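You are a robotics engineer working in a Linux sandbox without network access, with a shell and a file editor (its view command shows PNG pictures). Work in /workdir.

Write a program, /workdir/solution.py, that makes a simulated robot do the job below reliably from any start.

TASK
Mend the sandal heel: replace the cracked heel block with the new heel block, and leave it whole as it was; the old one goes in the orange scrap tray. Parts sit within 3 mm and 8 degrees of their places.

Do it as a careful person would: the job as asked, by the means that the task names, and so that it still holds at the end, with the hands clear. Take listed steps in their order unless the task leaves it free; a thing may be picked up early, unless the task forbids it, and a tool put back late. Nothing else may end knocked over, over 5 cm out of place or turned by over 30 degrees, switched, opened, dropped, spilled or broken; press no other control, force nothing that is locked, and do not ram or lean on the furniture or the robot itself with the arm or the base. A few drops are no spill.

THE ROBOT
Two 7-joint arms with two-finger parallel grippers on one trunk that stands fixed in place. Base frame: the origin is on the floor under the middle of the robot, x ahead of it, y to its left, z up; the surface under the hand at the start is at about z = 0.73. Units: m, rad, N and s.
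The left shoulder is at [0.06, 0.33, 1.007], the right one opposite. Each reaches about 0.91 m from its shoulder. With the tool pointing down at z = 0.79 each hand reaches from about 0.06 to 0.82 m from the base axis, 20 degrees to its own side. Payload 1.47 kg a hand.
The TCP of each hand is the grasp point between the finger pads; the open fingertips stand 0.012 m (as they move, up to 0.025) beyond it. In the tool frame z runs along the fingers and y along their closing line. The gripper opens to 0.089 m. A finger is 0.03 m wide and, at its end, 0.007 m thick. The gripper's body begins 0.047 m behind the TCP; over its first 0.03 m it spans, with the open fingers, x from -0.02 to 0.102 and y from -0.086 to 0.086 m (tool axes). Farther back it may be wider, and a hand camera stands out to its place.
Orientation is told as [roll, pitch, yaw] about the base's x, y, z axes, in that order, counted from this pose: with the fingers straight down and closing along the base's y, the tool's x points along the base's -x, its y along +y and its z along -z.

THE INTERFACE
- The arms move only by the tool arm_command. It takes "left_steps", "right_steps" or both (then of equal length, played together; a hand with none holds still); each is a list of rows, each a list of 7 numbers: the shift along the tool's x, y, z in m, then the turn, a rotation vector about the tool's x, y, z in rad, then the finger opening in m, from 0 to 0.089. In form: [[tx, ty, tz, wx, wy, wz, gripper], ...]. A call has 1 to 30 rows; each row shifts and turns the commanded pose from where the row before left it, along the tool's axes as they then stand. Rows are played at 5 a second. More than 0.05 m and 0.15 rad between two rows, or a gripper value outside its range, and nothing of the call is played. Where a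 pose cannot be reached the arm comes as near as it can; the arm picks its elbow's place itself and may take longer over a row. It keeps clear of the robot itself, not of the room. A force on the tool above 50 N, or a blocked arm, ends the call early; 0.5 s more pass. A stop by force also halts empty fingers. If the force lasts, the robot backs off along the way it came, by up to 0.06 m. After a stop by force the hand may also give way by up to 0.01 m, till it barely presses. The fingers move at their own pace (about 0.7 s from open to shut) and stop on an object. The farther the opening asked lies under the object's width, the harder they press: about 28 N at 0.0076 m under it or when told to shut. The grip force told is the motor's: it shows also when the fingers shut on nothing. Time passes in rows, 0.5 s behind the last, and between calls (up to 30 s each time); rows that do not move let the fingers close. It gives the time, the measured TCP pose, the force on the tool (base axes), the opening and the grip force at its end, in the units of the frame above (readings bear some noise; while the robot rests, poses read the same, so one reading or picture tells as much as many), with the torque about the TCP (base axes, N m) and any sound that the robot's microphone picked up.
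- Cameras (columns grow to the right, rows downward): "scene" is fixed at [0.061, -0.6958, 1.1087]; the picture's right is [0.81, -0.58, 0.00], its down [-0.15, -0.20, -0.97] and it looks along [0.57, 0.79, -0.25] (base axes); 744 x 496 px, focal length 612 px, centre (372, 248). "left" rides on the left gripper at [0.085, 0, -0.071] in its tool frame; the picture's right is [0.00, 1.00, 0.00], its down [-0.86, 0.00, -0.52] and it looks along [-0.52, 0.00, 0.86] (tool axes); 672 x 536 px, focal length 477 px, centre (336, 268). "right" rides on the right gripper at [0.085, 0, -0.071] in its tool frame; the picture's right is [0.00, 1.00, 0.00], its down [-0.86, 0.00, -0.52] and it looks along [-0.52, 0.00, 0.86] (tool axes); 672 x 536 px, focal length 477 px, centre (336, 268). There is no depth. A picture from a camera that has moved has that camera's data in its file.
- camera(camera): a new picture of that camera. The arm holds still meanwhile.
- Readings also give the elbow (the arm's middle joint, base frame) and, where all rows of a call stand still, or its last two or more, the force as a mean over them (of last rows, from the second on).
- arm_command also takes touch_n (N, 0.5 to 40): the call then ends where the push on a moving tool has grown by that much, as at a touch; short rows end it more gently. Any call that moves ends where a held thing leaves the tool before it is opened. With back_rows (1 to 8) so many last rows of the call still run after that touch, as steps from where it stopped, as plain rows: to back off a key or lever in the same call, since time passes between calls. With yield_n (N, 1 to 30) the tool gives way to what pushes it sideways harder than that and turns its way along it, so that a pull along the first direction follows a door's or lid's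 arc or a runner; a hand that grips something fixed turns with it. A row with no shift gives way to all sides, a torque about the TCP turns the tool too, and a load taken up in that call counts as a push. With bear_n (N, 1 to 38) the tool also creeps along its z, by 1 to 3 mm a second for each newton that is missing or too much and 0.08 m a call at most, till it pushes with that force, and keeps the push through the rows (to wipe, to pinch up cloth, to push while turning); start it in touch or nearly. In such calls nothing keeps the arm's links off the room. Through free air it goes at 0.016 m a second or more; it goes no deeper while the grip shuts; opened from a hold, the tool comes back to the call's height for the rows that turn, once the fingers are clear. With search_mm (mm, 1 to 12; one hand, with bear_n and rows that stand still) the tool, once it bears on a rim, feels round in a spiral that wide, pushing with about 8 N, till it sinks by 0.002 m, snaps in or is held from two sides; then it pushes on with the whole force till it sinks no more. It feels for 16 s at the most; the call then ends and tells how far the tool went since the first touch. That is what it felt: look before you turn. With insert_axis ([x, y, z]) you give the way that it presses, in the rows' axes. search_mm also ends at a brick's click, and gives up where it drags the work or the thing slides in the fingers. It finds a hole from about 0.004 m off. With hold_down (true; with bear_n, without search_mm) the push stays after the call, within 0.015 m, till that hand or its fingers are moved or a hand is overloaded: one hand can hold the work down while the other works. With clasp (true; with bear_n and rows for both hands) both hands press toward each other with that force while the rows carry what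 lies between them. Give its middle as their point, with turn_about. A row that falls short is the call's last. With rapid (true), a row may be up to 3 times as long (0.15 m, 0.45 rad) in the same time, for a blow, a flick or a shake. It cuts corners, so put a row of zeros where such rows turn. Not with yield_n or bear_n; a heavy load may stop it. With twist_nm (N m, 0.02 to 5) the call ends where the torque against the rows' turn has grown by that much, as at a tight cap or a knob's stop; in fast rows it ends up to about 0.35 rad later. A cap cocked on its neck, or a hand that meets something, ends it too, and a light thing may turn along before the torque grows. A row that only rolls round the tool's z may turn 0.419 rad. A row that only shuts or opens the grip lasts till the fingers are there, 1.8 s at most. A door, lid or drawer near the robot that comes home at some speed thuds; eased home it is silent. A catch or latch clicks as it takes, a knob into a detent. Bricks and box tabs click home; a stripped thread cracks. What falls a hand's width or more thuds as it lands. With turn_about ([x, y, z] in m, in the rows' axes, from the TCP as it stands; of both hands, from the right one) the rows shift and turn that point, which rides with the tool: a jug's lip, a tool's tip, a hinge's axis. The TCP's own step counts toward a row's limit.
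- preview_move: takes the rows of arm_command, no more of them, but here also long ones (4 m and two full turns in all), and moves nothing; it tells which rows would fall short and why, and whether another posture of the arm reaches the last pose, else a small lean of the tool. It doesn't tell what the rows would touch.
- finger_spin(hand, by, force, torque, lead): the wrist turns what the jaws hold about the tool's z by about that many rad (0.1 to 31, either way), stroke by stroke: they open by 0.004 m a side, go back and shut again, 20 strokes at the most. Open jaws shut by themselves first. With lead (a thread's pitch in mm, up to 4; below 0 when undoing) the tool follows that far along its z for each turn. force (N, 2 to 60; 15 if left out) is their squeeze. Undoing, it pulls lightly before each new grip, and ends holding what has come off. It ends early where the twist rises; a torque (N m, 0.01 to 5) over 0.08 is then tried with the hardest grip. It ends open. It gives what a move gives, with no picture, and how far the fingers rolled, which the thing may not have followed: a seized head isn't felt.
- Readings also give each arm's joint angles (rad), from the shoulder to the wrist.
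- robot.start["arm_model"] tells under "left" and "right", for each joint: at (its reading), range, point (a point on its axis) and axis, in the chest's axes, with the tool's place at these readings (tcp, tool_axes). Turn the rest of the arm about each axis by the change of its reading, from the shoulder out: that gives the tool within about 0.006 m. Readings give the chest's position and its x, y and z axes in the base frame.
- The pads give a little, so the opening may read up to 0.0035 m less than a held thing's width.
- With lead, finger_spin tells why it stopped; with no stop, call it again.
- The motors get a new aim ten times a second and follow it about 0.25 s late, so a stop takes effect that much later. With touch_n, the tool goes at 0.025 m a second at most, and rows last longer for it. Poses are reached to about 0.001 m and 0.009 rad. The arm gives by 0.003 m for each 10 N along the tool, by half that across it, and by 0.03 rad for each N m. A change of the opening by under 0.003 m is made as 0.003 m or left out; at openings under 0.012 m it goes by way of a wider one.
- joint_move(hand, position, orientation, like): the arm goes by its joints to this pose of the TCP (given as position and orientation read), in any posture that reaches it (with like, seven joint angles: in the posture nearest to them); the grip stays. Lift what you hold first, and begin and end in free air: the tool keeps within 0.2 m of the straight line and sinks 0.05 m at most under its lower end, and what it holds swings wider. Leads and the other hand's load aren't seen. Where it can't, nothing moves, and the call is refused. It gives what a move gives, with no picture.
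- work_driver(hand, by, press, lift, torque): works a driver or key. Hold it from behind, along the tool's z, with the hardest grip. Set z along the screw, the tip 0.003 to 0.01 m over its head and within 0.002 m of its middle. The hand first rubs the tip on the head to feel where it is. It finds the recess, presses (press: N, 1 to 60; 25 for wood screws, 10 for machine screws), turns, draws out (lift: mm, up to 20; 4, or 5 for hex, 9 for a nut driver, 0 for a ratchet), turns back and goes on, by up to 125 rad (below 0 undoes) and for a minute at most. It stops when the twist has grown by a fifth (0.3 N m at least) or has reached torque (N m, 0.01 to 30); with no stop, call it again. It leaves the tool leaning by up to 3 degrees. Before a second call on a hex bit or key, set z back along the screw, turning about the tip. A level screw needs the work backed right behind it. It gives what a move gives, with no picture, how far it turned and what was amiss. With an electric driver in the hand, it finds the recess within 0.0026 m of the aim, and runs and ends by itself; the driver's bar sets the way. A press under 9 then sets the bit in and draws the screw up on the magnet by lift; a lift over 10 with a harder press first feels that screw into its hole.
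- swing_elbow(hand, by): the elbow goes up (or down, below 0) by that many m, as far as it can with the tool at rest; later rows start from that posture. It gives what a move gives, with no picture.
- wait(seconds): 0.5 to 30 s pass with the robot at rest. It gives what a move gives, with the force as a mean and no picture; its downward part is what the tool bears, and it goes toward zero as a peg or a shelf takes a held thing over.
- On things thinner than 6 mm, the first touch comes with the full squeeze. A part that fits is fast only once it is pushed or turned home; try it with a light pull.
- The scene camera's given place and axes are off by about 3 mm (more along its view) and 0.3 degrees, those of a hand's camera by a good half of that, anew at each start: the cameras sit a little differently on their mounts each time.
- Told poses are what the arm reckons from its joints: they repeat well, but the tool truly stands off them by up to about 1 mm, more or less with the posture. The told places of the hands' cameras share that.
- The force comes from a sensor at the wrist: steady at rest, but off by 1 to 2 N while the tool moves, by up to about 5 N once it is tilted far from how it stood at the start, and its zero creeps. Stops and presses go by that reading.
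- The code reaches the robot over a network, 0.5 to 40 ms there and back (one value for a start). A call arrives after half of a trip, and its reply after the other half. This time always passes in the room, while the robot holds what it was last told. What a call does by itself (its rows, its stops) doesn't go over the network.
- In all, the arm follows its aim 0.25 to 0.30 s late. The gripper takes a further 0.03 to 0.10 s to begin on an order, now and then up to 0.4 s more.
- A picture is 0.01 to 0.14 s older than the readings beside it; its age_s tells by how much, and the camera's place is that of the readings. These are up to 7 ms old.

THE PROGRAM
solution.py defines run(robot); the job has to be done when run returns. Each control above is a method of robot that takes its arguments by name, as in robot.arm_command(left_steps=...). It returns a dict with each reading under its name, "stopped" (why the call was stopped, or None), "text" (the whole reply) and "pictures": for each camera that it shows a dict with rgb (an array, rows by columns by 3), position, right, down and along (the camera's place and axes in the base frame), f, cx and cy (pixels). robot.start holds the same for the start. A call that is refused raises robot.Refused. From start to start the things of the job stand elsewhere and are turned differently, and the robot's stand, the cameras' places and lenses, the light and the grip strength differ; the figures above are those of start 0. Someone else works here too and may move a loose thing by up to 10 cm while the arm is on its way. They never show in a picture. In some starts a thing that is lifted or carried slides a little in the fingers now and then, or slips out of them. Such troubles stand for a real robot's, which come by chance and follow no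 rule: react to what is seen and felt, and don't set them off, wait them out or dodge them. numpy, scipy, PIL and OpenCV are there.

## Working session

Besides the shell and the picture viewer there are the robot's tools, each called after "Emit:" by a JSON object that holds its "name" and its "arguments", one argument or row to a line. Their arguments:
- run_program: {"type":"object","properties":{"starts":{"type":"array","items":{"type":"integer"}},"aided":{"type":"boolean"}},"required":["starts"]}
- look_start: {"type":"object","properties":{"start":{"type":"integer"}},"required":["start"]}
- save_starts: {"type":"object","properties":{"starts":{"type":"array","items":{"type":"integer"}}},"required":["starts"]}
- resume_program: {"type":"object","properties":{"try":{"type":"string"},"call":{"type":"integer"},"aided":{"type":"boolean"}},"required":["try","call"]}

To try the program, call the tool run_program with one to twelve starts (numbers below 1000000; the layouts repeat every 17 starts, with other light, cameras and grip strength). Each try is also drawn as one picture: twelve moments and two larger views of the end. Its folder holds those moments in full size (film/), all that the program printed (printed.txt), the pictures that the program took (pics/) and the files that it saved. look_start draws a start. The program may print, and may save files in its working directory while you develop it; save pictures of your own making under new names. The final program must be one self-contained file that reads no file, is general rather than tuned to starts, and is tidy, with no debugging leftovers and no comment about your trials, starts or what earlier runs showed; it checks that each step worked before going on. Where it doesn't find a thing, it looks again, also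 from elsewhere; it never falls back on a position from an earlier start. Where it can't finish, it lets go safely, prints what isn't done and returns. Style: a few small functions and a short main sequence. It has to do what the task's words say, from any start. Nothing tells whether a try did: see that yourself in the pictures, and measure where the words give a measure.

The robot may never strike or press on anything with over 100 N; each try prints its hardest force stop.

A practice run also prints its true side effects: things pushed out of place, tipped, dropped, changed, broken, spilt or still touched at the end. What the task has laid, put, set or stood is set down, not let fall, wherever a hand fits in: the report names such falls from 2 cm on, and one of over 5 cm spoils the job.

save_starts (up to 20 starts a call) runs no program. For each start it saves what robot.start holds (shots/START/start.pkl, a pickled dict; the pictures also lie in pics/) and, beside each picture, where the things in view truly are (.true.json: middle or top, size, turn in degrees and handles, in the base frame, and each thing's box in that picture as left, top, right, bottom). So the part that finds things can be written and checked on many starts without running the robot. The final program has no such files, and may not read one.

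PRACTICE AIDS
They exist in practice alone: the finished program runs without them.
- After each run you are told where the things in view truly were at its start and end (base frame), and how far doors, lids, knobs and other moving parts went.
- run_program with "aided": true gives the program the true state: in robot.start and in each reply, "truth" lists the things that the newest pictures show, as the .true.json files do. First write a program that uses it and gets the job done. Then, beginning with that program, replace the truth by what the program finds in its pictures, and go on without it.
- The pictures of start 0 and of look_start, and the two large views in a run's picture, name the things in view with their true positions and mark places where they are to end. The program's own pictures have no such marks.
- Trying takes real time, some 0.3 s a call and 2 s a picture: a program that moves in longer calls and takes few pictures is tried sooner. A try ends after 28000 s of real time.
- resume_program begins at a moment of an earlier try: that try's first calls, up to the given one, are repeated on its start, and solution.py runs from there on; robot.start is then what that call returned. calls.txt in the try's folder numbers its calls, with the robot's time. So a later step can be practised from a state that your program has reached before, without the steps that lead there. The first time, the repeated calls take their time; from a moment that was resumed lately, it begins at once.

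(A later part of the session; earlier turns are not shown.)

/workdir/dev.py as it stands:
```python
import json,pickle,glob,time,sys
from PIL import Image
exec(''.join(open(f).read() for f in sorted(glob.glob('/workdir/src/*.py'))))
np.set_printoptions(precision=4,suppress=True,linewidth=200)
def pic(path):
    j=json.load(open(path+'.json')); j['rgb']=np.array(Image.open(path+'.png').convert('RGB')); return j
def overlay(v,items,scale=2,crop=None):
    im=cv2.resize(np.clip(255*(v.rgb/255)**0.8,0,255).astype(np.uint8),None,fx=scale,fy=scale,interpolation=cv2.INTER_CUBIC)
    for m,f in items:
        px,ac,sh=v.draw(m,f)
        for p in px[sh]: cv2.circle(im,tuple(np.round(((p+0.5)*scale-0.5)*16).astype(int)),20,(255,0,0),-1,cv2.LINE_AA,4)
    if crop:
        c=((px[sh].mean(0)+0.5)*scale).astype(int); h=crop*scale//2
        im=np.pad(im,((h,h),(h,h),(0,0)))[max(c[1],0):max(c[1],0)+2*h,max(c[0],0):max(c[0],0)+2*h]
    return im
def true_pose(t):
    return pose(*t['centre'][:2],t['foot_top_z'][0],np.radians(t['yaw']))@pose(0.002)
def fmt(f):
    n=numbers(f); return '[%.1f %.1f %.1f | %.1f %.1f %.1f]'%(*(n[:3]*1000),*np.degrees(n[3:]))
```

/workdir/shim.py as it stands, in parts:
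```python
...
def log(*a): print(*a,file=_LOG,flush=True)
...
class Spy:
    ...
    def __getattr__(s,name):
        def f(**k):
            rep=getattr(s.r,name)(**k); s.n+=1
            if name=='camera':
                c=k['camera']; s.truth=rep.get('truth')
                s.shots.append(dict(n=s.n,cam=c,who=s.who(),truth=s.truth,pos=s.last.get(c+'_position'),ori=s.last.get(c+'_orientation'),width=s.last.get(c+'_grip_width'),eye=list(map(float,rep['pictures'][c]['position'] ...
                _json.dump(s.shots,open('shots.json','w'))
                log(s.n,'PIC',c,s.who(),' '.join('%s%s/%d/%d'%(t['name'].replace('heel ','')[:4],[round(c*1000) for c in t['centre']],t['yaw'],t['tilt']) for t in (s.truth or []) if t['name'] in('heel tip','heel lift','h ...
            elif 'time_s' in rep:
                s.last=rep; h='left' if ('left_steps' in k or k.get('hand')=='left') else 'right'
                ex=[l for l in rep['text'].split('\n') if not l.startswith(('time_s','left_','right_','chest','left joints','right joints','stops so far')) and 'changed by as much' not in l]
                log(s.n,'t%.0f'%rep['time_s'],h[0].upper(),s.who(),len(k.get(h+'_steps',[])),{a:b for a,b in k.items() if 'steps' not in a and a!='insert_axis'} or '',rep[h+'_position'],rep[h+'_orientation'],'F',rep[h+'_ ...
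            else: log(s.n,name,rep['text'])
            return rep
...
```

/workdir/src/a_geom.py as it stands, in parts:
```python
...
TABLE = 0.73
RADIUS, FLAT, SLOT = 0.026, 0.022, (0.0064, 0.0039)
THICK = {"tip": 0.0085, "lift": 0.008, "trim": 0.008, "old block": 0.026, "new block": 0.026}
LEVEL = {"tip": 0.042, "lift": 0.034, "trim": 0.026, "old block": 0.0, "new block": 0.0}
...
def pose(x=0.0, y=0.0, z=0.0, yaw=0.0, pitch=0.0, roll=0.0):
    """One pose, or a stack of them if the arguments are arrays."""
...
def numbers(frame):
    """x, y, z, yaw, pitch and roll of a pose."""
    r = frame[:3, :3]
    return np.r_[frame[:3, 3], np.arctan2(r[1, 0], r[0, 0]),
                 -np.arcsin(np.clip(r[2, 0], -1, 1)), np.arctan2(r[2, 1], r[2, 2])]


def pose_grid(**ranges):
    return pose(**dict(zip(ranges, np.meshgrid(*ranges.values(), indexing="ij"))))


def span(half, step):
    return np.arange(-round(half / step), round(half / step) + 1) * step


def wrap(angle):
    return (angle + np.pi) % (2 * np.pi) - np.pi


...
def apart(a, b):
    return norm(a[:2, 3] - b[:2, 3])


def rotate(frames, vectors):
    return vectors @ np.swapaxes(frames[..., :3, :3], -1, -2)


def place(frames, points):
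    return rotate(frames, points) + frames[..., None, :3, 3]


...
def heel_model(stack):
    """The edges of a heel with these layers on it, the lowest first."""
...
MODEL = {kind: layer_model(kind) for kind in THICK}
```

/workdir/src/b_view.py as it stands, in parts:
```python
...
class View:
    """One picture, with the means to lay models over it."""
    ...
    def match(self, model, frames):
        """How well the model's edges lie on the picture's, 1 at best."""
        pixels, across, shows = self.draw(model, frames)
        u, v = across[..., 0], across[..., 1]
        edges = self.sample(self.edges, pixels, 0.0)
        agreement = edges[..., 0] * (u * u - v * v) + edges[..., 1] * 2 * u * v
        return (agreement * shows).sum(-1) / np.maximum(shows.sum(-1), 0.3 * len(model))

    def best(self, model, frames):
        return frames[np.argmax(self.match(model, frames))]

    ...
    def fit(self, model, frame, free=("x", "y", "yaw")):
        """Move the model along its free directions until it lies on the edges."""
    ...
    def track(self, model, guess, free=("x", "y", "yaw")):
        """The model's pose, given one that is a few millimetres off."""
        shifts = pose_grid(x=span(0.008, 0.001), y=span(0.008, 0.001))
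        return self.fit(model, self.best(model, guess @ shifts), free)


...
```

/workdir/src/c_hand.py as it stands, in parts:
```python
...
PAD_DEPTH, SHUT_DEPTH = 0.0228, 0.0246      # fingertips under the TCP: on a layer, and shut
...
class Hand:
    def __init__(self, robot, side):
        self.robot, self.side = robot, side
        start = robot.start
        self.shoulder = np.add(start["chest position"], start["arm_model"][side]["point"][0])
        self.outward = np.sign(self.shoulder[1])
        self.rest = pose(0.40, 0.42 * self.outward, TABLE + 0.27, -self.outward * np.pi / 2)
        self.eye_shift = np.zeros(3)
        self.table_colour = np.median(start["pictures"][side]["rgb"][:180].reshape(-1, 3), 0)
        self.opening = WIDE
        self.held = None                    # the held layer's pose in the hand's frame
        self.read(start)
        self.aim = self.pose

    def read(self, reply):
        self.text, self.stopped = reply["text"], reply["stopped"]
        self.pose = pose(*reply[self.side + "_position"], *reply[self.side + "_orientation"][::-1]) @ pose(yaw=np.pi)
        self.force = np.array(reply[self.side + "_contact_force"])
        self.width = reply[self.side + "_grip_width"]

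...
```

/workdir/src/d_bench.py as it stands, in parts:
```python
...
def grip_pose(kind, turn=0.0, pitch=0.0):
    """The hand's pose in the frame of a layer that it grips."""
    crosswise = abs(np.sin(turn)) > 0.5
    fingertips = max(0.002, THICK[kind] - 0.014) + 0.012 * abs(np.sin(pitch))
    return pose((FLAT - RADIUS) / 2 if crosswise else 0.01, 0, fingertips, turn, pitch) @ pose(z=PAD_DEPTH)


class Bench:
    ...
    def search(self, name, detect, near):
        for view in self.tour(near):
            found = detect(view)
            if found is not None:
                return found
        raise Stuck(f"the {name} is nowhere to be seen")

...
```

```bash
cd /workdir && cat > slips.py <<'EOF'
import sys,re,glob
for f in sorted(sum([glob.glob(f'runs/{r}*/log.txt') for r in sys.argv[1:]],[])):
    L=open(f).read().split('\n')
    for i,l in enumerate(L):
        if l.startswith('SLIPPED'):
            key={'old':'crac','new':'new '}.get(l.split()[1],l.split()[1])
            print('==',f.split('/')[1],l)
            prev=[x for x in L[:i] if re.match(r'\d+ t',x)][-2:]
            for x in prev: print('  ',re.sub(r' F \[.*?\]| el .* j7 \S+|bring>|\[-?0\.\d+, -?0\.\d+, -?\d\.\d+\] (?=F)','',x)[:250])
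            for x in L[i:]:
                m=re.search(key+r'\[[^\]]*\]/-?\d+/\d+',x)
                if m: print('   ->',x.split()[0],m.group(0)); break
EOF
python3 slips.py 010; grep -h "calibrate>touch_tip>shift" runs/010_start*/log.txt | cut -c1-150; python3 - <<'EOF'
import pickle
s=pickle.load(open('/workdir/shots/0/start.pkl','rb'))
print(s['arm_model']['left']['range'], s['arm_model']['right']['range'])
EOF
```

```text
== 010_start0 SLIPPED old block
   106 t161 R pick_up>grasp>settle>move 1  [0.4401, 0.0047, 0.7643] F [0.0, -0.1, 0.2] w 0.0661  
   107 t162 R pick_up>grasp>grip 1  [0.4405, 0.0046, 0.7652] F [0.0, -0.2, 0.0] w 0.0432  
   -> 108 crac[483,42,743]/-3/0
== 010_start3 SLIPPED new block
   124 t181 L pick_up>look>go>travel>move 10  [0.3867, 0.1285, 0.9303] F [0.7, 0.0, -0.1] w 0.0664  
   125 t182 L pick_up>look>go>travel>move 4  [0.3862, 0.1292, 0.8261] F [0.2, -0.4, 0.3] w 0.0664  
   -> 127 new [398,127,743]/169/0
== 010_start3 SLIPPED new block
   134 t191 L pick_up>look>go>travel>move 10  [0.3857, 0.1297, 0.9306] F [-0.1, 0.1, -0.3] w 0.066  
   135 t192 L pick_up>look>go>travel>move 4  [0.3864, 0.1294, 0.8255] F [0.0, 0.0, 0.2] w 0.066  
   -> 137 new [398,127,743]/169/0
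== 010_start9 SLIPPED old block
   114 t170 R pick_up>grasp>grip 1  [0.4591, -0.0021, 0.7651] F [-0.1, -0.2, 0.5] w 0.052  
   116 t172 R pick_up>shift>move 4  [0.4587, -0.0024, 0.815] F [-0.7, -0.5, -0.4] w 0.0432 STOP:stopped in row 4 (right hand): the held thing left the tool; the comma ['stopped in row 4 (right hand): the held thing left the tool; the commanded pose is n
   -> 117 crac[444,-1,743]/-1/0
== 010_start9 SLIPPED lift
   207 t283 L mount>look>go>travel>move 5  [0.5183, 0.1601, 0.9284] F [-0.3, 0.1, -0.6] w 0.05  
   208 t285 L mount>look>go>travel>move 7  [0.6569, 0.1866, 0.929] F [0.0, 0.1, -0.5] w 0.0428 STOP:stopped in row 6 (left hand): the held thing left the tool; the comman ['heard: thud', 'stopped in row 6 (left hand): the held thing left the tool; the c
   -> 209 lift[617,175,734]/-111/0
13 t28 L calibrate>touch_tip>shift>move 16 {'touch_n': 3} [0.6104, 0.0806, 0.8932] [-0.002, -0.002, 1.574] F [0.2, -0.4, 0.3] w 0.0 el 1.23 j7 -1.292 
11 t26 L calibrate>touch_tip>shift>move 16 {'touch_n': 3} [0.7091, 0.1796, 0.894] [0.0, 0.0, 1.569] F [-0.3, -0.2, 0.6] w 0.0 el 1.16 j7 -1.613 STOP:s
11 t26 L calibrate>touch_tip>shift>move 16 {'touch_n': 3} [0.66, 0.0801, 0.894] [0.002, -0.002, 1.569] F [-0.4, 0.1, 0.8] w 0.0 el 1.19 j7 -1.347 STOP
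11 t26 L calibrate>touch_tip>shift>move 16 {'touch_n': 3} [0.6603, 0.1804, 0.894] [0.002, -0.004, 1.573] F [-0.1, -0.1, 1.3] w 0.0 el 1.19 j7 -1.669 S
10 t24 L calibrate>touch_tip>shift>move 16 {'touch_n': 3} [0.6107, 0.1301, 0.8961] [-0.003, 0.002, 1.569] F [0.0, -0.1, 0.5] w 0.0 el 1.21 j7 -1.642 S
10 t28 L calibrate>touch_tip>shift>move 16 {'touch_n': 3} [0.6106, 0.1309, 0.8936] [0.003, -0.002, 1.565] F [-0.3, 0.0, 0.9] w 0.0 el 1.24 j7 -1.424 S
10 t25 L calibrate>touch_tip>shift>move 16 {'touch_n': 3} [0.6106, 0.1301, 0.8935] [-0.002, -0.002, 1.569] F [-0.6, -0.1, 0.5] w 0.0 el 1.24 j7 -1.466
13 t34 L calibrate>touch_tip>shift>move 16 {'touch_n': 3} [0.7101, 0.1813, 0.8936] [0.002, 0.001, 1.569] F [-0.6, 0.1, 0.5] w 0.0 el 1.15 j7 -1.649 ST
[[-3.05433, 3.05433], [-2.02458, 2.05949], [-3.05433, 3.05433], [-0.05236, 3.15905], [-3.05433, 3.05433], [-1.65806, 3.10669], [-3.05433, 3.05433]] [[-3.05433, 3.05433], [-2.02458, 2.05949], [-3.05433, 3.05433], [-0.05236, 3.15905], [-3.05433, 3.05433], [-1.65806, 3.10669], [-3.05433, 3.05433]]
```

```bash
cd /workdir && cat >> dev.py <<'EOF'
def log(*a): print(*a)
NAMES={'heel tip':'tip','heel lift':'lift','heel trim':'trim','new heel block':'new block','cracked heel block':'old block'}
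import re,os
def shots(run):
    S=json.load(open(f'{run}/shots.json'))
    files=sorted(f[:-4] for f in glob.glob(f'{run}/pics/*.png') if not os.path.basename(f).startswith('000'))
    m=re.search(r'   (?:seat|calib) \[[^\]]*\] \[([^\]]*)\]',open(f'{run}/log.txt').read())
    es=np.array(m.group(1).split(),float) if m else np.zeros(3)
    tc={c:np.median(pic(f'{run}/pics/000_{c}')['rgb'][:180].reshape(-1,3),0) for c in('left','right')}
    for s,f in zip(S,files):
        s['file']=f
        if s['cam']=='scene': continue
        s['hand']=pose(*s['pos'],*s['ori'][::-1])@pose(yaw=np.pi)
        s['T']={NAMES.get(t['name'],t['name']):t for t in s['truth'] or []}
        s['view']=lambda s=s:View(pic(s['file']),tc[s['cam']],rotate(s['hand'],es if s['cam']=='left' else np.zeros(3)))
        yield s
def held_kind(s):
    if not 0.044<s['width']<0.056: return None
    tipp=(s['hand']@pose(z=-0.019))[:3,3]
    c=[(norm((np.array(t['centre'])-tipp)*(.3,.3,1)),k) for k,t in s['T'].items() if k in THICK]
    return min(c)[1] if c and min(c)[0]<0.015 else None
EOF
cat > t3.py <<'EOF'
from dev import *
for run in sorted(glob.glob('runs/010_*')):
    o=run[9:]+' '
    for s in shots(run):
        k=held_kind(s)
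        if not k: continue
        t=s['T'][k]; c=place(inv(s['hand']),np.array([t['centre']]))[0]*1000
        if 'grasp' in s['who']: ref=c
        else: o+='%s%s(%.1f %.1f %d) '%(k[:3],s['file'].split('/')[-1][:3],*(c-ref)[[0,2]],t['tilt'])
    print(o)
EOF
python3 t3.py; cat > t4.py <<'EOF'
from dev import *
ims=[]
for run,want in (('runs/010_start8',('tip','lift')),('runs/010_start1',('tip',)),('runs/010_start0',('old block','new block'))):
    for s in shots(run):
        k=held_kind(s)
        if k in want and 'grasp' not in s['who']:
            im=pic(s['file'])['rgb'][190:530,166:506]
            im=(255*(im/255)**0.6).astype(np.uint8); cv2.putText(im,s['file'][9:],(2,12),0,0.45,(255,0,0)); ims.append(im)
ims=(ims+[ims[0]*0]*12)[:12]
Image.fromarray(np.vstack([np.hstack(ims[i:i+4]) for i in range(0,12,4)])).save('v/m3.png')
EOF
python3 t4.py
```

```text
start0 tip044(1.3 -0.7 0) lif067(0.6 0.9 0) tri089(0.2 0.8 0) old111(-0.1 0.7 0) old160(-0.1 -1.6 5) old163(-0.1 -2.3 5) new185(-0.8 -0.1 1) new211(0.7 -3.3 6) new221(-0.0 -2.8 6) new229(1.1 -2.8 2) new237(0.9 -2.5 2) 
start1 tip045(0.7 1.3 0) lif071(0.6 0.5 0) tri094(-0.1 0.7 0) old117(1.7 0.6 1) old143(-0.0 -0.3 0) old145(-0.4 -0.6 0) new173(2.6 0.4 0) tri200(-0.4 0.6 0) lif223(0.1 1.0 0) lif231(-0.4 0.9 0) lif240(-0.5 0.7 0) lif250(-0.4 0.9 0) tip275(-0.2 -0.0 0) 
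start3 tip041(-0.1 -0.4 0) lif064(-0.2 0.3 0) tri088(0.4 -0.1 0) old110(0.7 0.1 0) old137(-0.2 0.2 0) old139(-0.5 -0.2 0) new185(0.3 0.0 0) tri210(0.6 0.4 0) lif234(-0.1 0.3 0) tip258(0.6 -0.8 0) 
start4 tip041(0.5 0.1 0) lif063(0.7 0.3 0) tri087(0.0 -0.2 0) old110(0.6 0.6 1) old134(0.3 0.1 0) old136(-0.2 -0.4 0) new162(0.4 -0.2 1) tri189(0.1 -0.5 0) lif210(0.1 0.4 0) tip234(0.7 -0.7 0) 
start6 tip039(-0.2 2.5 0) lif065(0.2 3.4 1) tri087(1.1 3.0 0) old108(1.6 1.5 1) old132(0.3 0.6 0) old135(0.5 0.3 0) new160(-0.6 0.3 0) new169(-1.1 0.2 0) tri195(0.1 1.8 0) tri203(0.1 2.5 0) tri212(-0.2 2.1 0) tri219(-0.4 0.3 4) 
start7 tip044(0.6 -0.5 0) lif067(0.3 -0.2 0) tri092(0.8 0.8 0) 
start8 tip040(0.8 0.5 0) lif066(0.2 0.3 0) tri088(-0.4 -0.3 0) old112(0.3 -0.4 1) old138(-0.5 0.5 0) old140(-0.8 -0.2 0) new166(-0.6 0.2 0) tri194(0.5 -0.1 0) lif220(-0.0 0.5 0) tip245(0.0 -0.9 0) tip252(0.2 -0.1 0) 
start9 tip044(-0.7 0.2 0) lif068(-0.8 0.4 0) tri093(-1.1 0.0 0) old117(-0.9 0.4 1) old164(-0.5 -0.0 0) old166(0.2 0.6 0) new193(0.7 -0.3 0) tri219(-0.1 -0.7 0) 
```

View /workdir/v/m3.png

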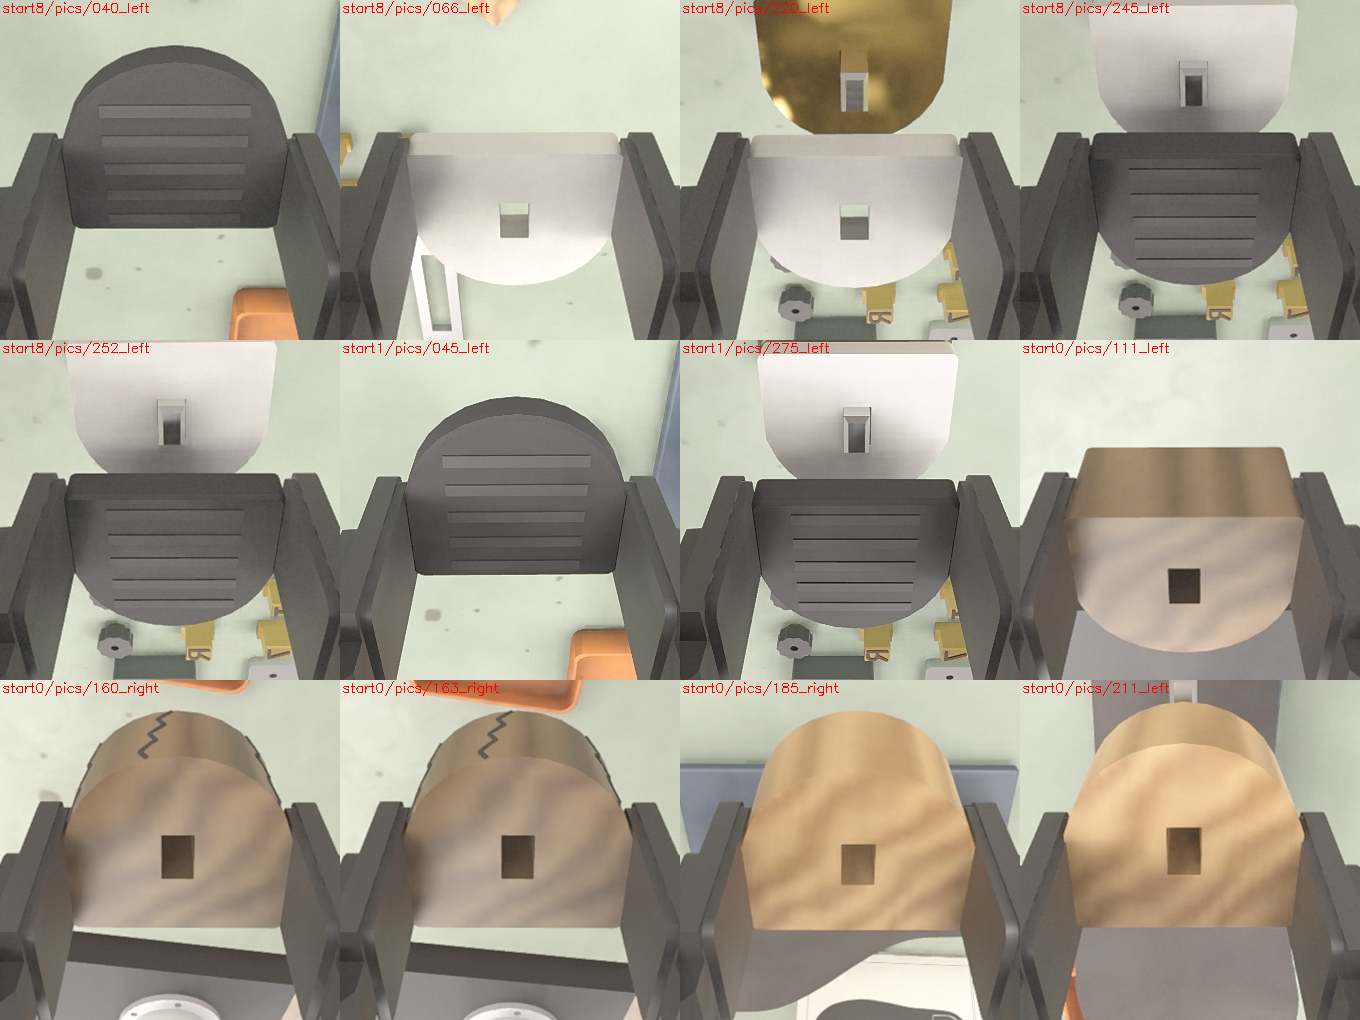

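```bash
cd /workdir && sed -n '8,22p;28,34p' runs/010_start6/log.txt | sed 's/bring>//' | cut -c1-230; cat > t5.py <<'EOF'
from dev import *
for run in ('runs/010_start6','runs/010_start8'):
    print([tuple(np.round(place(inv(s['hand']),np.array([s['eye']]))[0]*1000,1).tolist()) for s in shots(run) if s['cam']=='left'][:12])
EOF
python3 t5.py
```

```text
8 t21 L calibrate>touch_tip>grip 1  [0.6101, 0.1196, 0.9294] [-0.003, 0.002, 1.569] F [0.1, 0.1, -0.3] w 0.0 el 1.21 j7 -1.597  
9 t22 L calibrate>touch_tip>settle>move 4  [0.61, 0.1298, 0.9003] [-0.003, 0.002, 1.569] F [0.0, 0.1, 0.0] w 0.0 el 1.21 j7 -1.641  
10 t24 L calibrate>touch_tip>shift>move 16 {'touch_n': 3} [0.6107, 0.1301, 0.8961] [-0.003, 0.002, 1.569] F [0.0, -0.1, 0.5] w 0.0 el 1.21 j7 -1.642 STOP:stopped in row 7 (left hand): the force on the tool changed by as much 
11 t25 L calibrate>shift>move 2  [0.6106, 0.1301, 0.9261] [-0.003, 0.002, 1.569] F [0.0, 0.1, -0.1] w 0.0 el 1.21 j7 -1.616  
   seat [610.3 129.6 820.2 | -90.1 -0.0 0.0] [0.0003 0.0001 0.0017]
12 t30 L unstack>look>go>travel>move 23  [0.6102, 0.1396, 0.9336] [0.0, -0.003, -1.569] F [-0.1, 0.1, 0.0] w 0.066 el 1.15 j7 1.325  
13 PIC left unstack>look>look new [603,241,743]/-50/0 trim[610,132,848]/-90/0 lift[610,132,856]/-90/0 tip[610,132,865]/-90/0 crac[610,132,831]/-90/0 last[610,42,804]/-90/0 scra[570,-195,745]/-90/0
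14 t32 L unstack>grasp>move 3  [0.6096, 0.1196, 0.9078] [-0.002, -0.003, -1.573] F [-0.1, 0.0, 0.0] w 0.066 el 1.14 j7 1.351  
15 t33 L unstack>grasp>move 5 {'touch_n': 6} [0.6099, 0.1194, 0.8873] [-0.002, -0.003, -1.573] F [0.0, 0.0, -0.3] w 0.066 el 1.13 j7 1.335  
16 t34 L unstack>grasp>settle>move 1  [0.6099, 0.1194, 0.8874] [0.0, -0.003, -1.573] F [0.0, 0.1, -0.3] w 0.066 el 1.13 j7 1.335  
17 t35 L unstack>grasp>grip 1  [0.6099, 0.1195, 0.8875] [-0.002, -0.003, -1.573] F [0.1, 0.1, -0.1] w 0.0519 el 1.13 j7 1.335  
18 PIC left unstack>grasp>look new [603,241,743]/-50/0 trim[610,132,848]/-90/0 lift[610,132,856]/-90/0 tip[610,132,865]/-90/0 crac[610,132,831]/-90/0 last[610,42,804]/-90/0 scra[570,-195,745]/-90/0
19 t39 R unstack>pull_tip>travel>move 15  [0.5342, -0.0039, 0.9509] [0.698, 0.0, -0.967] F [0.4, -0.2, 0.4] w 0.0 el 1.3 j7 -1.583  
20 t41 R unstack>pull_tip>move 7  [0.5968, 0.0401, 0.8839] [0.698, 0.0, -0.965] F [0.0, 0.5, -0.1] w 0.0 el 1.25 j7 -1.574  
21 t43 R unstack>pull_tip>shift>move 21 {'touch_n': 3} [0.5972, 0.0415, 0.8708] [0.703, 0.0, -0.963] F [-0.3, 1.1, 0.6] w 0.0 el 1.25 j7 -1.571 STOP:stopped in row 10 (right hand): the force on the tool changed by as mu 
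27 t56 R park>look>go>retire>travel>move 15  [0.3985, -0.4193, 1.0028] [0.0, -0.003, -1.575] F [0.0, 0.0, -0.3] w 0.0 el 1.29 j7 -1.644  
28 t57 L park>look>go>travel>move 1  [0.6098, 0.1198, 0.9301] [-0.002, -0.004, -1.573] F [0.1, 0.0, -0.6] w 0.0519 el 1.15 j7 1.363  
29 t60 L park>look>go>travel>move 7  [0.4512, 0.1997, 0.96] [-0.003, -0.004, -1.573] F [-0.2, 0.1, -0.3] w 0.0519 el 1.18 j7 1.15  
30 PIC left park>look>look new [603,241,743]/-50/0 trim[610,133,848]/-90/0 lift[610,133,856]/-90/0 tip[451,212,940]/-90/0 crac[610,133,831]/-90/0 last[610,42,804]/-90/0 scra[570,-195,745]/-90/0
   held tip [0.3 -0.2 -0.1 | -0.2 -0.7 0.0] 0.8874656304799465
31 t62 L park>go>travel>move 2  [0.4498, 0.2003, 0.9305] [-0.003, -0.004, -1.573] F [-0.2, 0.1, -0.3] w 0.0519 el 1.17 j7 1.134  
32 t64 L park>go>travel>move 6  [0.4493, 0.1996, 0.7672] [-0.003, -0.004, -1.573] F [-0.1, 0.1, -0.3] w 0.0519 el 1.13 j7 1.028  
[(84.5, -0.1, 70.9), (84.2, -0.0, 71.1), (83.9, -0.4, 71.0), (84.3, -0.1, 70.8), (84.2, -0.1, 71.1), (84.3, -0.3, 71.4), (84.5, -0.0, 71.0), (84.4, 0.0, 71.2), (84.3, -0.2, 71.2), (84.5, -0.3, 71.1), (84.0, -0.2, 70.9), (84.3, -0.2, 71.1)]
[(84.3, 0.2, 71.3), (84.4, -0.2, 71.1), (84.4, 0.1, 71.2), (84.2, -0.1, 70.8), (84.2, -0.1, 71.0), (84.4, -0.1, 71.4), (84.0, -0.4, 71.2), (84.5, -0.1, 71.0), (84.0, -0.1, 70.9), (84.0, 0.1, 71.3), (84.2, 0.1, 70.9), (84.2, -0.2, 71.2)]
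```

```bash
cd /workdir && cat > t5.py <<'EOF'
from dev import *
ims=[]
for run in ('runs/010_start6',):
    for s in shots(run):
        k=held_kind(s)
        if not k or s['cam']!='left': continue
        t=s['T'][k]; c=place(inv(s['hand']),np.array([t['centre']]))[0]*1000
        print(k,s['file'][-8:],'grasp' in s['who'],s['pos'],c.round(1))
        im=pic(s['file'])['rgb'][190:530,166:506]
        im=(255*(im/255)**0.6).astype(np.uint8); cv2.putText(im,s['file'][9:],(2,12),0,0.45,(255,0,0)); ims.append(im)
ims=[ims[i] for i in (0,1,4,5)]
Image.fromarray(np.hstack(ims)).save('v/m3.png')
for i in (6,8): 
    s=pickle.load(open(f'shots/{i}/start.pkl','rb')); print(s['chest position'],s['chest axes'])
EOF
python3 t5.py; grep -h "set_down>shift>move.*STOP" runs/010_start6/log.txt runs/010_start8/log.txt | cut -c1-100
```

```text
tip 023_left True [0.6099, 0.1195, 0.8875] [ 12.6  -0.1 -22.5]
tip 039_left False [0.4512, 0.1997, 0.96] [ 12.4   0.2 -20. ]
lift 060_left True [0.6098, 0.1196, 0.8798] [-13.4  -0.8 -23.8]
lift 065_left False [0.4506, 0.2009, 0.9595] [-13.2   0.4 -20.4]
trim 082_left True [0.6102, 0.1197, 0.8708] [-13.4  -0.3 -22.7]
trim 087_left False [0.4499, 0.2008, 0.9588] [-12.3   0.1 -19.7]
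old block 103_left True [0.6109, 0.119, 0.8549] [-14.1  -0.  -23.9]
old block 108_left False [0.4605, 0.0011, 0.9604] [-12.5   0.  -22.4]
new block 155_left True [0.6064, 0.2342, 0.7671] [-12.1   2.  -22.1]
new block 160_left False [0.6109, 0.1491, 0.9159] [-12.6   0.2 -21.8]
new block 169_left False [0.6089, 0.1486, 0.9162] [-13.2   0.1 -22. ]
trim 190_left True [0.3505, 0.2003, 0.7552] [-12.8   0.5 -21.1]
trim 195_left False [0.6084, 0.1454, 0.9044] [-12.7   0.6 -19.4]
trim 203_left False [0.6091, 0.1434, 0.9037] [-12.7   0.9 -18.6]
trim 212_left False [0.6091, 0.1441, 0.9051] [-13.    0.9 -19.1]
trim 219_left False [0.6088, 0.1439, 0.9049] [-13.2   0.2 -20.8]
[-0.0001, 0.0, 1.007] [[1.0, -0.0004, 0.0], [0.0004, 1.0, 0.0], [0.0, 0.0, 1.0]]
[0.0001, 0.0001, 1.0068] [[1.0, -0.0004, 0.0], [0.0004, 1.0, 0.0], [0.0, 0.0, 1.0]]
33 t66 L bring>park>set_down>shift>move 13 {'touch_n': 3} [0.4492, 0.2, 0.7557] [-0.003, -0.004, -1.
54 t93 L bring>park>set_down>shift>move 13 {'touch_n': 3} [0.4196, 0.1105, 0.7567] [-0.002, 0.005, 1
72 t114 L bring>park>set_down>shift>move 13 {'touch_n': 3} [0.3505, 0.1999, 0.7546] [0.0, 0.005, 1.5
90 t137 L bring>park>set_down>shift>move 13 {'touch_n': 3} [0.4399, -0.0005, 0.7659] [0.005, 0.0, 3.
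113 t167 R bring>scrap>set_down>shift>move 13 {'touch_n': 3} [0.5814, -0.196, 0.7708] [0.007, 0.002,
34 t68 L bring>park>set_down>shift>move 13 {'touch_n': 3} [0.4093, 0.1212, 0.7547] [0.0, 0.003, -1.5
55 t95 L bring>park>set_down>shift>move 13 {'touch_n': 3} [0.3912, 0.2699, 0.7547] [0.0, -0.002, 1.5
74 t117 L bring>park>set_down>shift>move 13 {'touch_n': 3} [0.3198, 0.1904, 0.7548] [0.0, -0.002, 1.
94 t142 L bring>park>set_down>shift>move 13 {'touch_n': 3} [0.4281, -0.0011, 0.7655] [-0.005, 0.002,
118 t173 R bring>scrap>set_down>shift>move 13 {'touch_n': 3} [0.5823, -0.1959, 0.7691] [0.003, -0.00
```

View /workdir/v/m3.png

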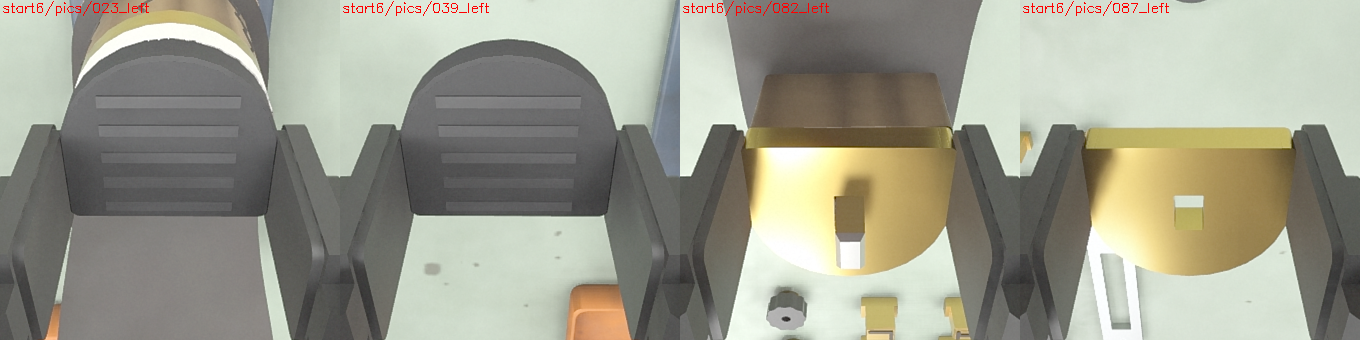

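```bash
cd /workdir && cat > t5.py <<'EOF'
from dev import *
ims=[]
for run in ('runs/010_start4',):
    for s in shots(run):
        k=held_kind(s)
        if k not in('tip','lift','trim') or s['cam']!='left' or 'grasp' in s['who']: continue
        v=s['view']()
        turn=np.pi if (k=='tip' and 'park' in s['who']) else 0
        if k!='tip' and 'mount' in s['who']: continue
        f=s['hand']@inv(grip_pose(k,turn))
        f=v.fit(MODEL[k],f,('x','y','yaw'))
        v.rgb=255*(v.rgb/255)**0.7
        ims.append(overlay(v,[(MODEL[k],f)],3,260)[90:-120])
Image.fromarray(np.vstack([np.hstack(ims[:2]),np.hstack(ims[2:4])])).save('v/m3.png')
EOF
python3 t5.py
```

```text
(no output)
```

View /workdir/v/m3.png

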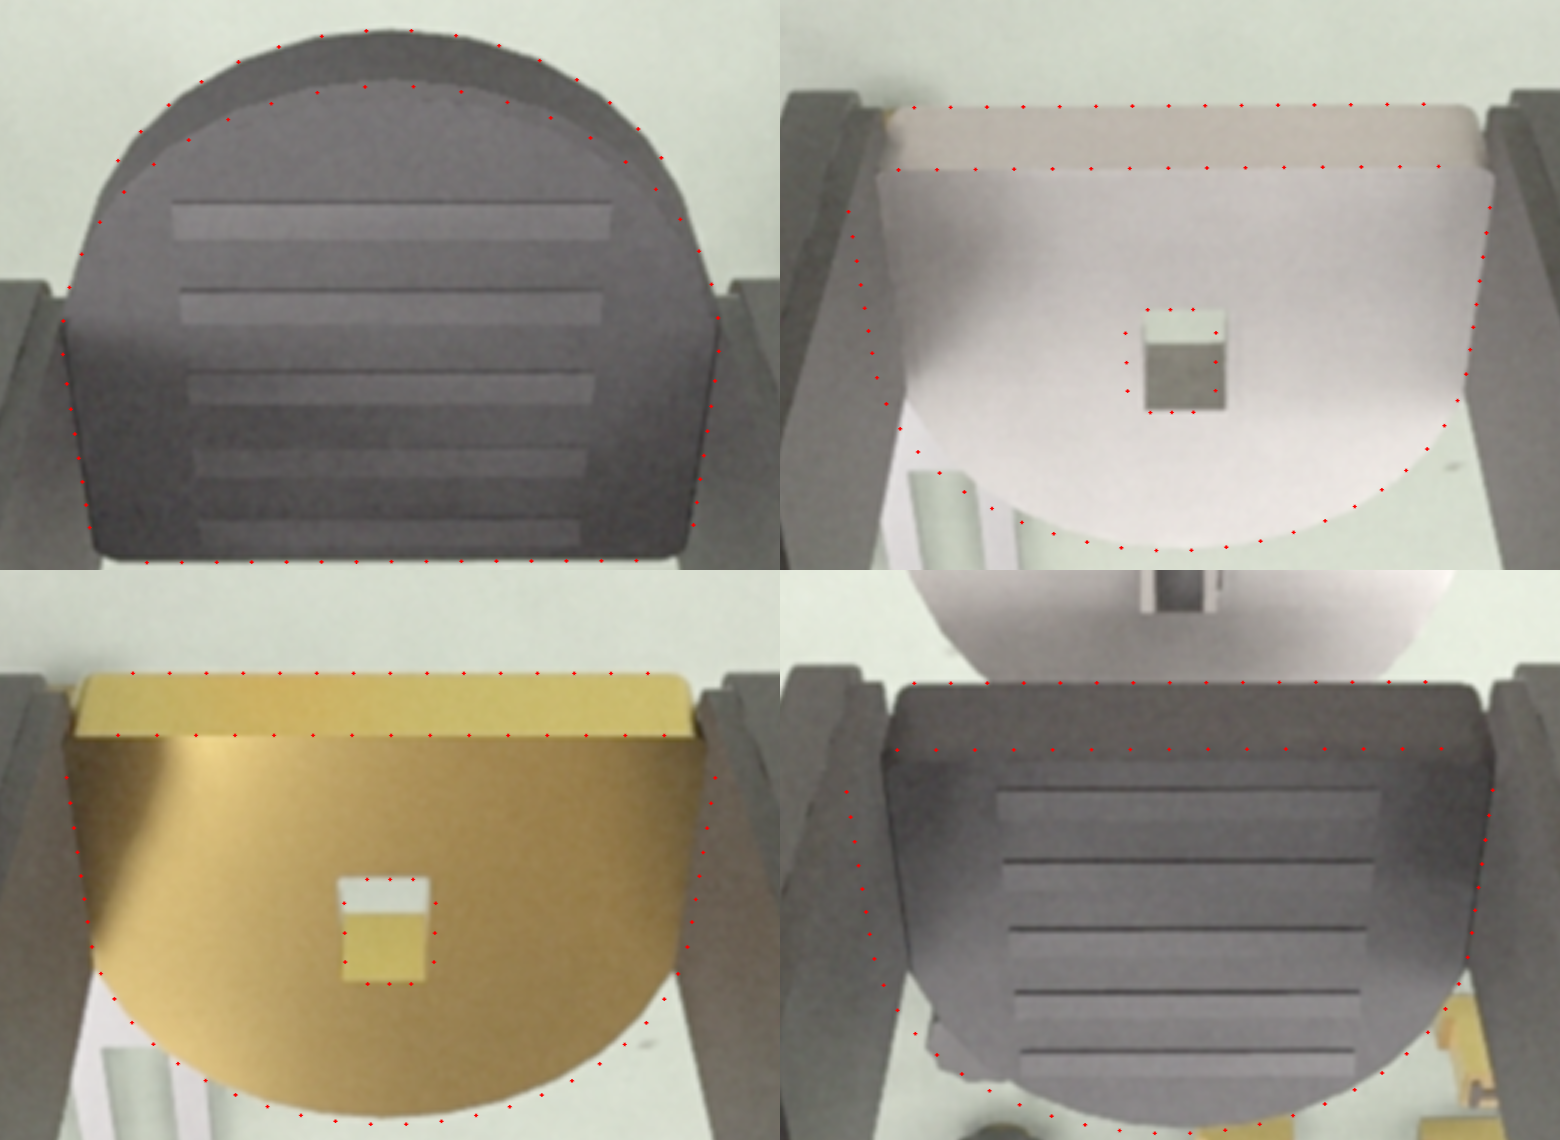

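```bash
cd /workdir && sed -i 's/(0.0064, 0.0039)/(0.0063, 0.0037)/; s/"tip": 0.0085/"tip": 0.008/' src/a_geom.py && cat > t6.py <<'EOF'
from dev import *
def see_held(view, kind, hp, held, width):
    pads = hp @ pose(z=-PAD_DEPTH)
    local = inv(pads) @ hp @ held
    model = rotate(local, MODEL[kind])
    model[:, 0] += local[:3, 3]
    model[:, 0, 1] = model[:, 0, 1].clip(-width / 2, width / 2)
    slides = pose_grid(x=span(0.005, 0.0007), z=span(0.006, 0.0007) - 0.002, pitch=span(0.24, 0.03))
    found = view.fit(model, view.best(model, pads @ slides), ("x", "y", "z", "pitch"))
    return inv(pads)@found, view.match(model,found), inv(held)@inv(hp)@found@local
for run in sorted(glob.glob('runs/010_*')):
    o=run[9:]+' '
    for s in shots(run):
        k=held_kind(s)
        if not k or s['cam']!='left' or 'mount' not in s['who']: continue
        t=s['T'][k]; turn=round(wrap(numbers(s['hand'])[3]-np.radians(t['yaw']))/(np.pi/2))*np.pi/2
        t0=time.time(); d,m,e=see_held(s['view'](),k,s['hand'],inv(grip_pose(k,turn,round(numbers(s['hand'])[4]/0.2)*0.2)),s['width'])
        n=numbers(e); o+='%s(%.1f %.1f %.1f p%.1f m%.2f w%.1f) '%(k[:3],*n[:3]*1000,np.degrees(n[4]),m,s['width']*1000)
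    print(o,round(time.time()-t0,1))
EOF
python3 t6.py
```

```text
start0 new(0.9 -0.3 -1.6 p-6.3 m0.89 w51.9) new(0.8 -0.4 -1.4 p-5.9 m0.89 w51.9) new(-0.3 -0.5 -1.5 p-2.4 m0.90 w51.9) new(-0.3 -0.1 -1.6 p-2.3 m0.89 w51.9)  0.2
start1 new(-0.4 0.3 -1.1 p0.1 m0.84 w52.0) tri(-0.4 -0.2 -2.3 p0.6 m0.91 w52.0) lif(-0.8 -0.2 -1.4 p0.5 m0.87 w50.4) lif(-0.9 -0.1 -1.3 p0.4 m0.86 w50.4) lif(-1.2 -0.1 -1.5 p0.4 m0.88 w50.4) lif(-0.7 -0.1 -1.5 p0.4 m0.87 w50.4) tip(-1.8 0.1 -1.2 p0.6 m0.67 w50.0)  0.2
start3 new(-0.7 -0.2 0.2 p-0.0 m0.81 w52.0) tri(0.2 0.0 -0.1 p0.6 m0.89 w52.0) lif(-0.4 -0.2 -0.2 p0.4 m0.78 w50.0) tip(0.1 -0.0 -1.3 p1.2 m0.66 w50.4)  0.2
start4 new(-0.6 0.0 -1.0 p-0.1 m0.91 w52.0) tri(-0.9 -0.1 -1.5 p-0.0 m0.89 w52.0) lif(-0.9 0.1 -0.5 p0.1 m0.87 w49.9) tip(-2.3 -0.3 -1.7 p0.9 m0.64 w49.9)  0.2
start6 new(-0.4 0.2 -1.9 p0.0 m0.92 w51.9) new(-0.4 -0.1 -2.1 p0.0 m0.92 w51.9) tri(-0.6 0.5 -0.5 p0.3 m0.91 w51.9) tri(-0.5 0.3 -0.3 p0.5 m0.90 w51.9) tri(-0.2 0.2 -0.7 p0.5 m0.91 w51.9) tri(-0.3 0.2 -1.9 p-3.4 m0.90 w51.9)  0.2
start7  0.3
start8 new(0.8 -0.0 0.2 p0.1 m0.85 w52.0) tri(-1.1 0.7 -0.0 p0.4 m0.91 w52.0) lif(-1.0 0.1 -0.7 p0.3 m0.84 w50.3) tip(-2.0 0.2 -2.4 p1.1 m0.73 w50.0) tip(-1.2 0.5 -1.5 p0.9 m0.81 w52.0)  0.2
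start9 new(-0.9 0.0 0.1 p-0.2 m0.83 w52.0) tri(0.4 -0.1 -0.9 p0.3 m0.90 w52.0)  0.2
```

```bash
cd /workdir && cat > t7.py <<'EOF'
from dev import *
for run in sorted(glob.glob('runs/%s_*'%sys.argv[1])):
    o=run[9:]+' '
    for s in shots(run):
        if s['cam']!='left' or 'lasted sandal' not in s['T'] or 'grasp' in s['who']: continue
        t=s['T']['heeling cradle'] if 'heeling cradle' in s['T'] else None
        if t is None: continue
        seat=pose(t['centre'][0],t['centre'][1]+0.0853,0.818,-np.pi/2)
        if apart(s['hand'],seat)>0.06 or s['pos'][2]>0.95: continue
        stack=sorted([k for k in THICK if k in s['T'] and norm(np.array(s['T'][k]['centre'][:2])-seat[:2,3])<0.005],key=LEVEL.get)
        v=s['view'](); m=heel_model(stack)
        f=v.track(m,seat,('x','y','z')); d=(f[:3,3]-seat[:3,3])*1000
        o+='%s%d(%.1f %.1f %.1f m%.2f) '%([w for w in('calibrate','unstack','mount','locate','') if w in s['who']][0][:1],len(stack),*d,v.match(m,f))
    print(o.replace('m0.','m.'))
EOF
python3 t7.py 010
```

```text
start0 c4(-0.0 0.8 -0.0 m.87) c4(-0.1 0.1 0.1 m.95) u4(-0.2 0.9 0.0 m.86) u3(-0.3 0.5 1.7 m.81) u2(-0.4 0.2 1.7 m.92) u1(-0.5 0.3 1.5 m.93) m0(-0.8 0.0 -0.3 m.49) m0(-0.8 0.6 1.1 m.63) m0(0.3 4.4 3.5 m.65) m0(-0.1 4.7 1.0 m.65) 
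start1 c4(-0.6 -0.5 1.6 m.89) c4(-0.5 -1.3 0.9 m.96) u4(-0.3 -0.1 1.3 m.88) u3(-1.4 -0.8 0.9 m.85) u2(-0.9 -0.3 -0.2 m.91) u1(-0.9 -1.1 0.2 m.93) m0(-1.9 -1.1 -2.3 m.83) l1(-1.3 -0.3 -1.6 m.91) m1(-1.5 -0.5 -1.3 m.87) l2(-1.4 -1.5 -0.8 m.93) m2(-1.5 -1.4 -1.4 m.83) m2(-1.5 -1.3 -1.3 m.79) m2(-1.5 -1.2 -1.0 m.84) m2(-1.4 -1.1 -1.7 m.80) l3(-1.7 -1.4 -1.2 m.82) m3(-1.6 -1.9 -0.3 m.78) l4(-1.3 -2.1 0.9 m.92) 
start3 c4(-0.3 0.2 1.7 m.86) c4(-0.2 -0.5 0.7 m.94) u4(-0.0 0.3 1.5 m.87) u3(-0.8 -0.3 0.6 m.80) u2(-0.7 -0.0 0.2 m.87) u1(-0.5 -0.2 0.8 m.90) m0(-0.9 1.6 3.1 m.72) l1(-0.8 0.1 0.3 m.89) m1(-0.6 -0.0 0.5 m.91) l2(-0.9 -0.7 1.2 m.93) m2(-0.7 -0.7 0.3 m.84) l3(-0.8 -1.0 1.2 m.80) m3(-0.9 -0.6 0.8 m.75) l4(-0.9 -1.0 2.3 m.95) 
start4 c4(0.1 0.2 0.3 m.88) c4(0.1 -0.5 0.9 m.92) u4(-0.0 -0.1 0.2 m.88) u3(-0.2 -0.6 0.0 m.83) u2(0.3 0.1 0.6 m.91) u1(-0.9 -0.6 -0.1 m.93) m0(-0.2 0.3 -1.2 m.79) l1(0.0 1.0 -1.1 m.91) m1(-0.7 -0.4 0.2 m.88) l2(-0.2 0.7 -0.6 m.95) m2(-0.5 -0.1 0.1 m.87) l3(-0.5 0.5 -0.5 m.85) m3(-0.5 0.5 -0.6 m.82) l4(-0.2 -0.9 2.3 m.86) 
start6 c4(0.3 -0.4 3.6 m.89) c4(0.3 -1.1 3.0 m.89) u4(0.2 -0.6 3.4 m.88) u3(0.2 -1.0 3.1 m.77) u2(-0.1 -0.6 2.4 m.90) u1(0.6 -1.6 3.4 m.87) m0(-1.1 -1.3 2.0 m.79) m0(-1.2 -0.3 -1.4 m.84) l1(-1.4 -1.5 -0.2 m.87) m1(-1.0 -0.6 -1.8 m.75) m1(-1.0 -1.2 -0.4 m.85) m1(-1.2 -1.3 -0.6 m.84) m1(-1.1 -1.3 -0.6 m.82) 
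start7 c4(-0.0 0.4 0.2 m.88) c4(0.0 -0.2 0.5 m.96) u4(-0.1 -0.1 0.0 m.87) u3(-0.4 -0.4 0.2 m.85) u2(0.1 0.2 0.8 m.93) u1(-0.2 -0.1 -0.2 m.89) 
start8 c4(0.3 0.5 0.8 m.89) c4(0.3 0.0 0.3 m.93) u4(0.3 0.5 1.0 m.88) u3(-0.5 0.8 0.3 m.81) u2(-0.1 0.9 0.4 m.91) u1(-0.4 0.9 -0.1 m.89) m0(-0.9 1.1 1.6 m.84) l1(-0.5 0.1 0.7 m.89) m1(-0.4 0.3 -0.1 m.88) l2(-0.5 1.0 -0.7 m.92) m2(-0.5 0.8 -0.0 m.85) l3(-0.4 0.9 0.1 m.81) m3(-0.5 0.9 0.3 m.77) m3(-0.5 0.7 0.2 m.75) l4(-0.6 -0.4 2.9 m.87) 
start9 c4(0.1 1.5 1.4 m.87) c4(0.1 0.9 0.4 m.93) u4(-0.1 1.7 1.0 m.88) u3(-0.9 1.0 0.3 m.78) u2(-0.4 1.3 0.3 m.87) u1(-0.4 1.3 0.4 m.90) m0(-0.3 2.1 2.4 m.74) l1(-0.3 1.5 0.3 m.89) m1(-0.2 1.1 0.3 m.88) l2(0.2 0.7 1.2 m.92) 2(-0.1 1.2 0.5 m.86) l2(-0.2 1.1 0.7 m.81) 
```

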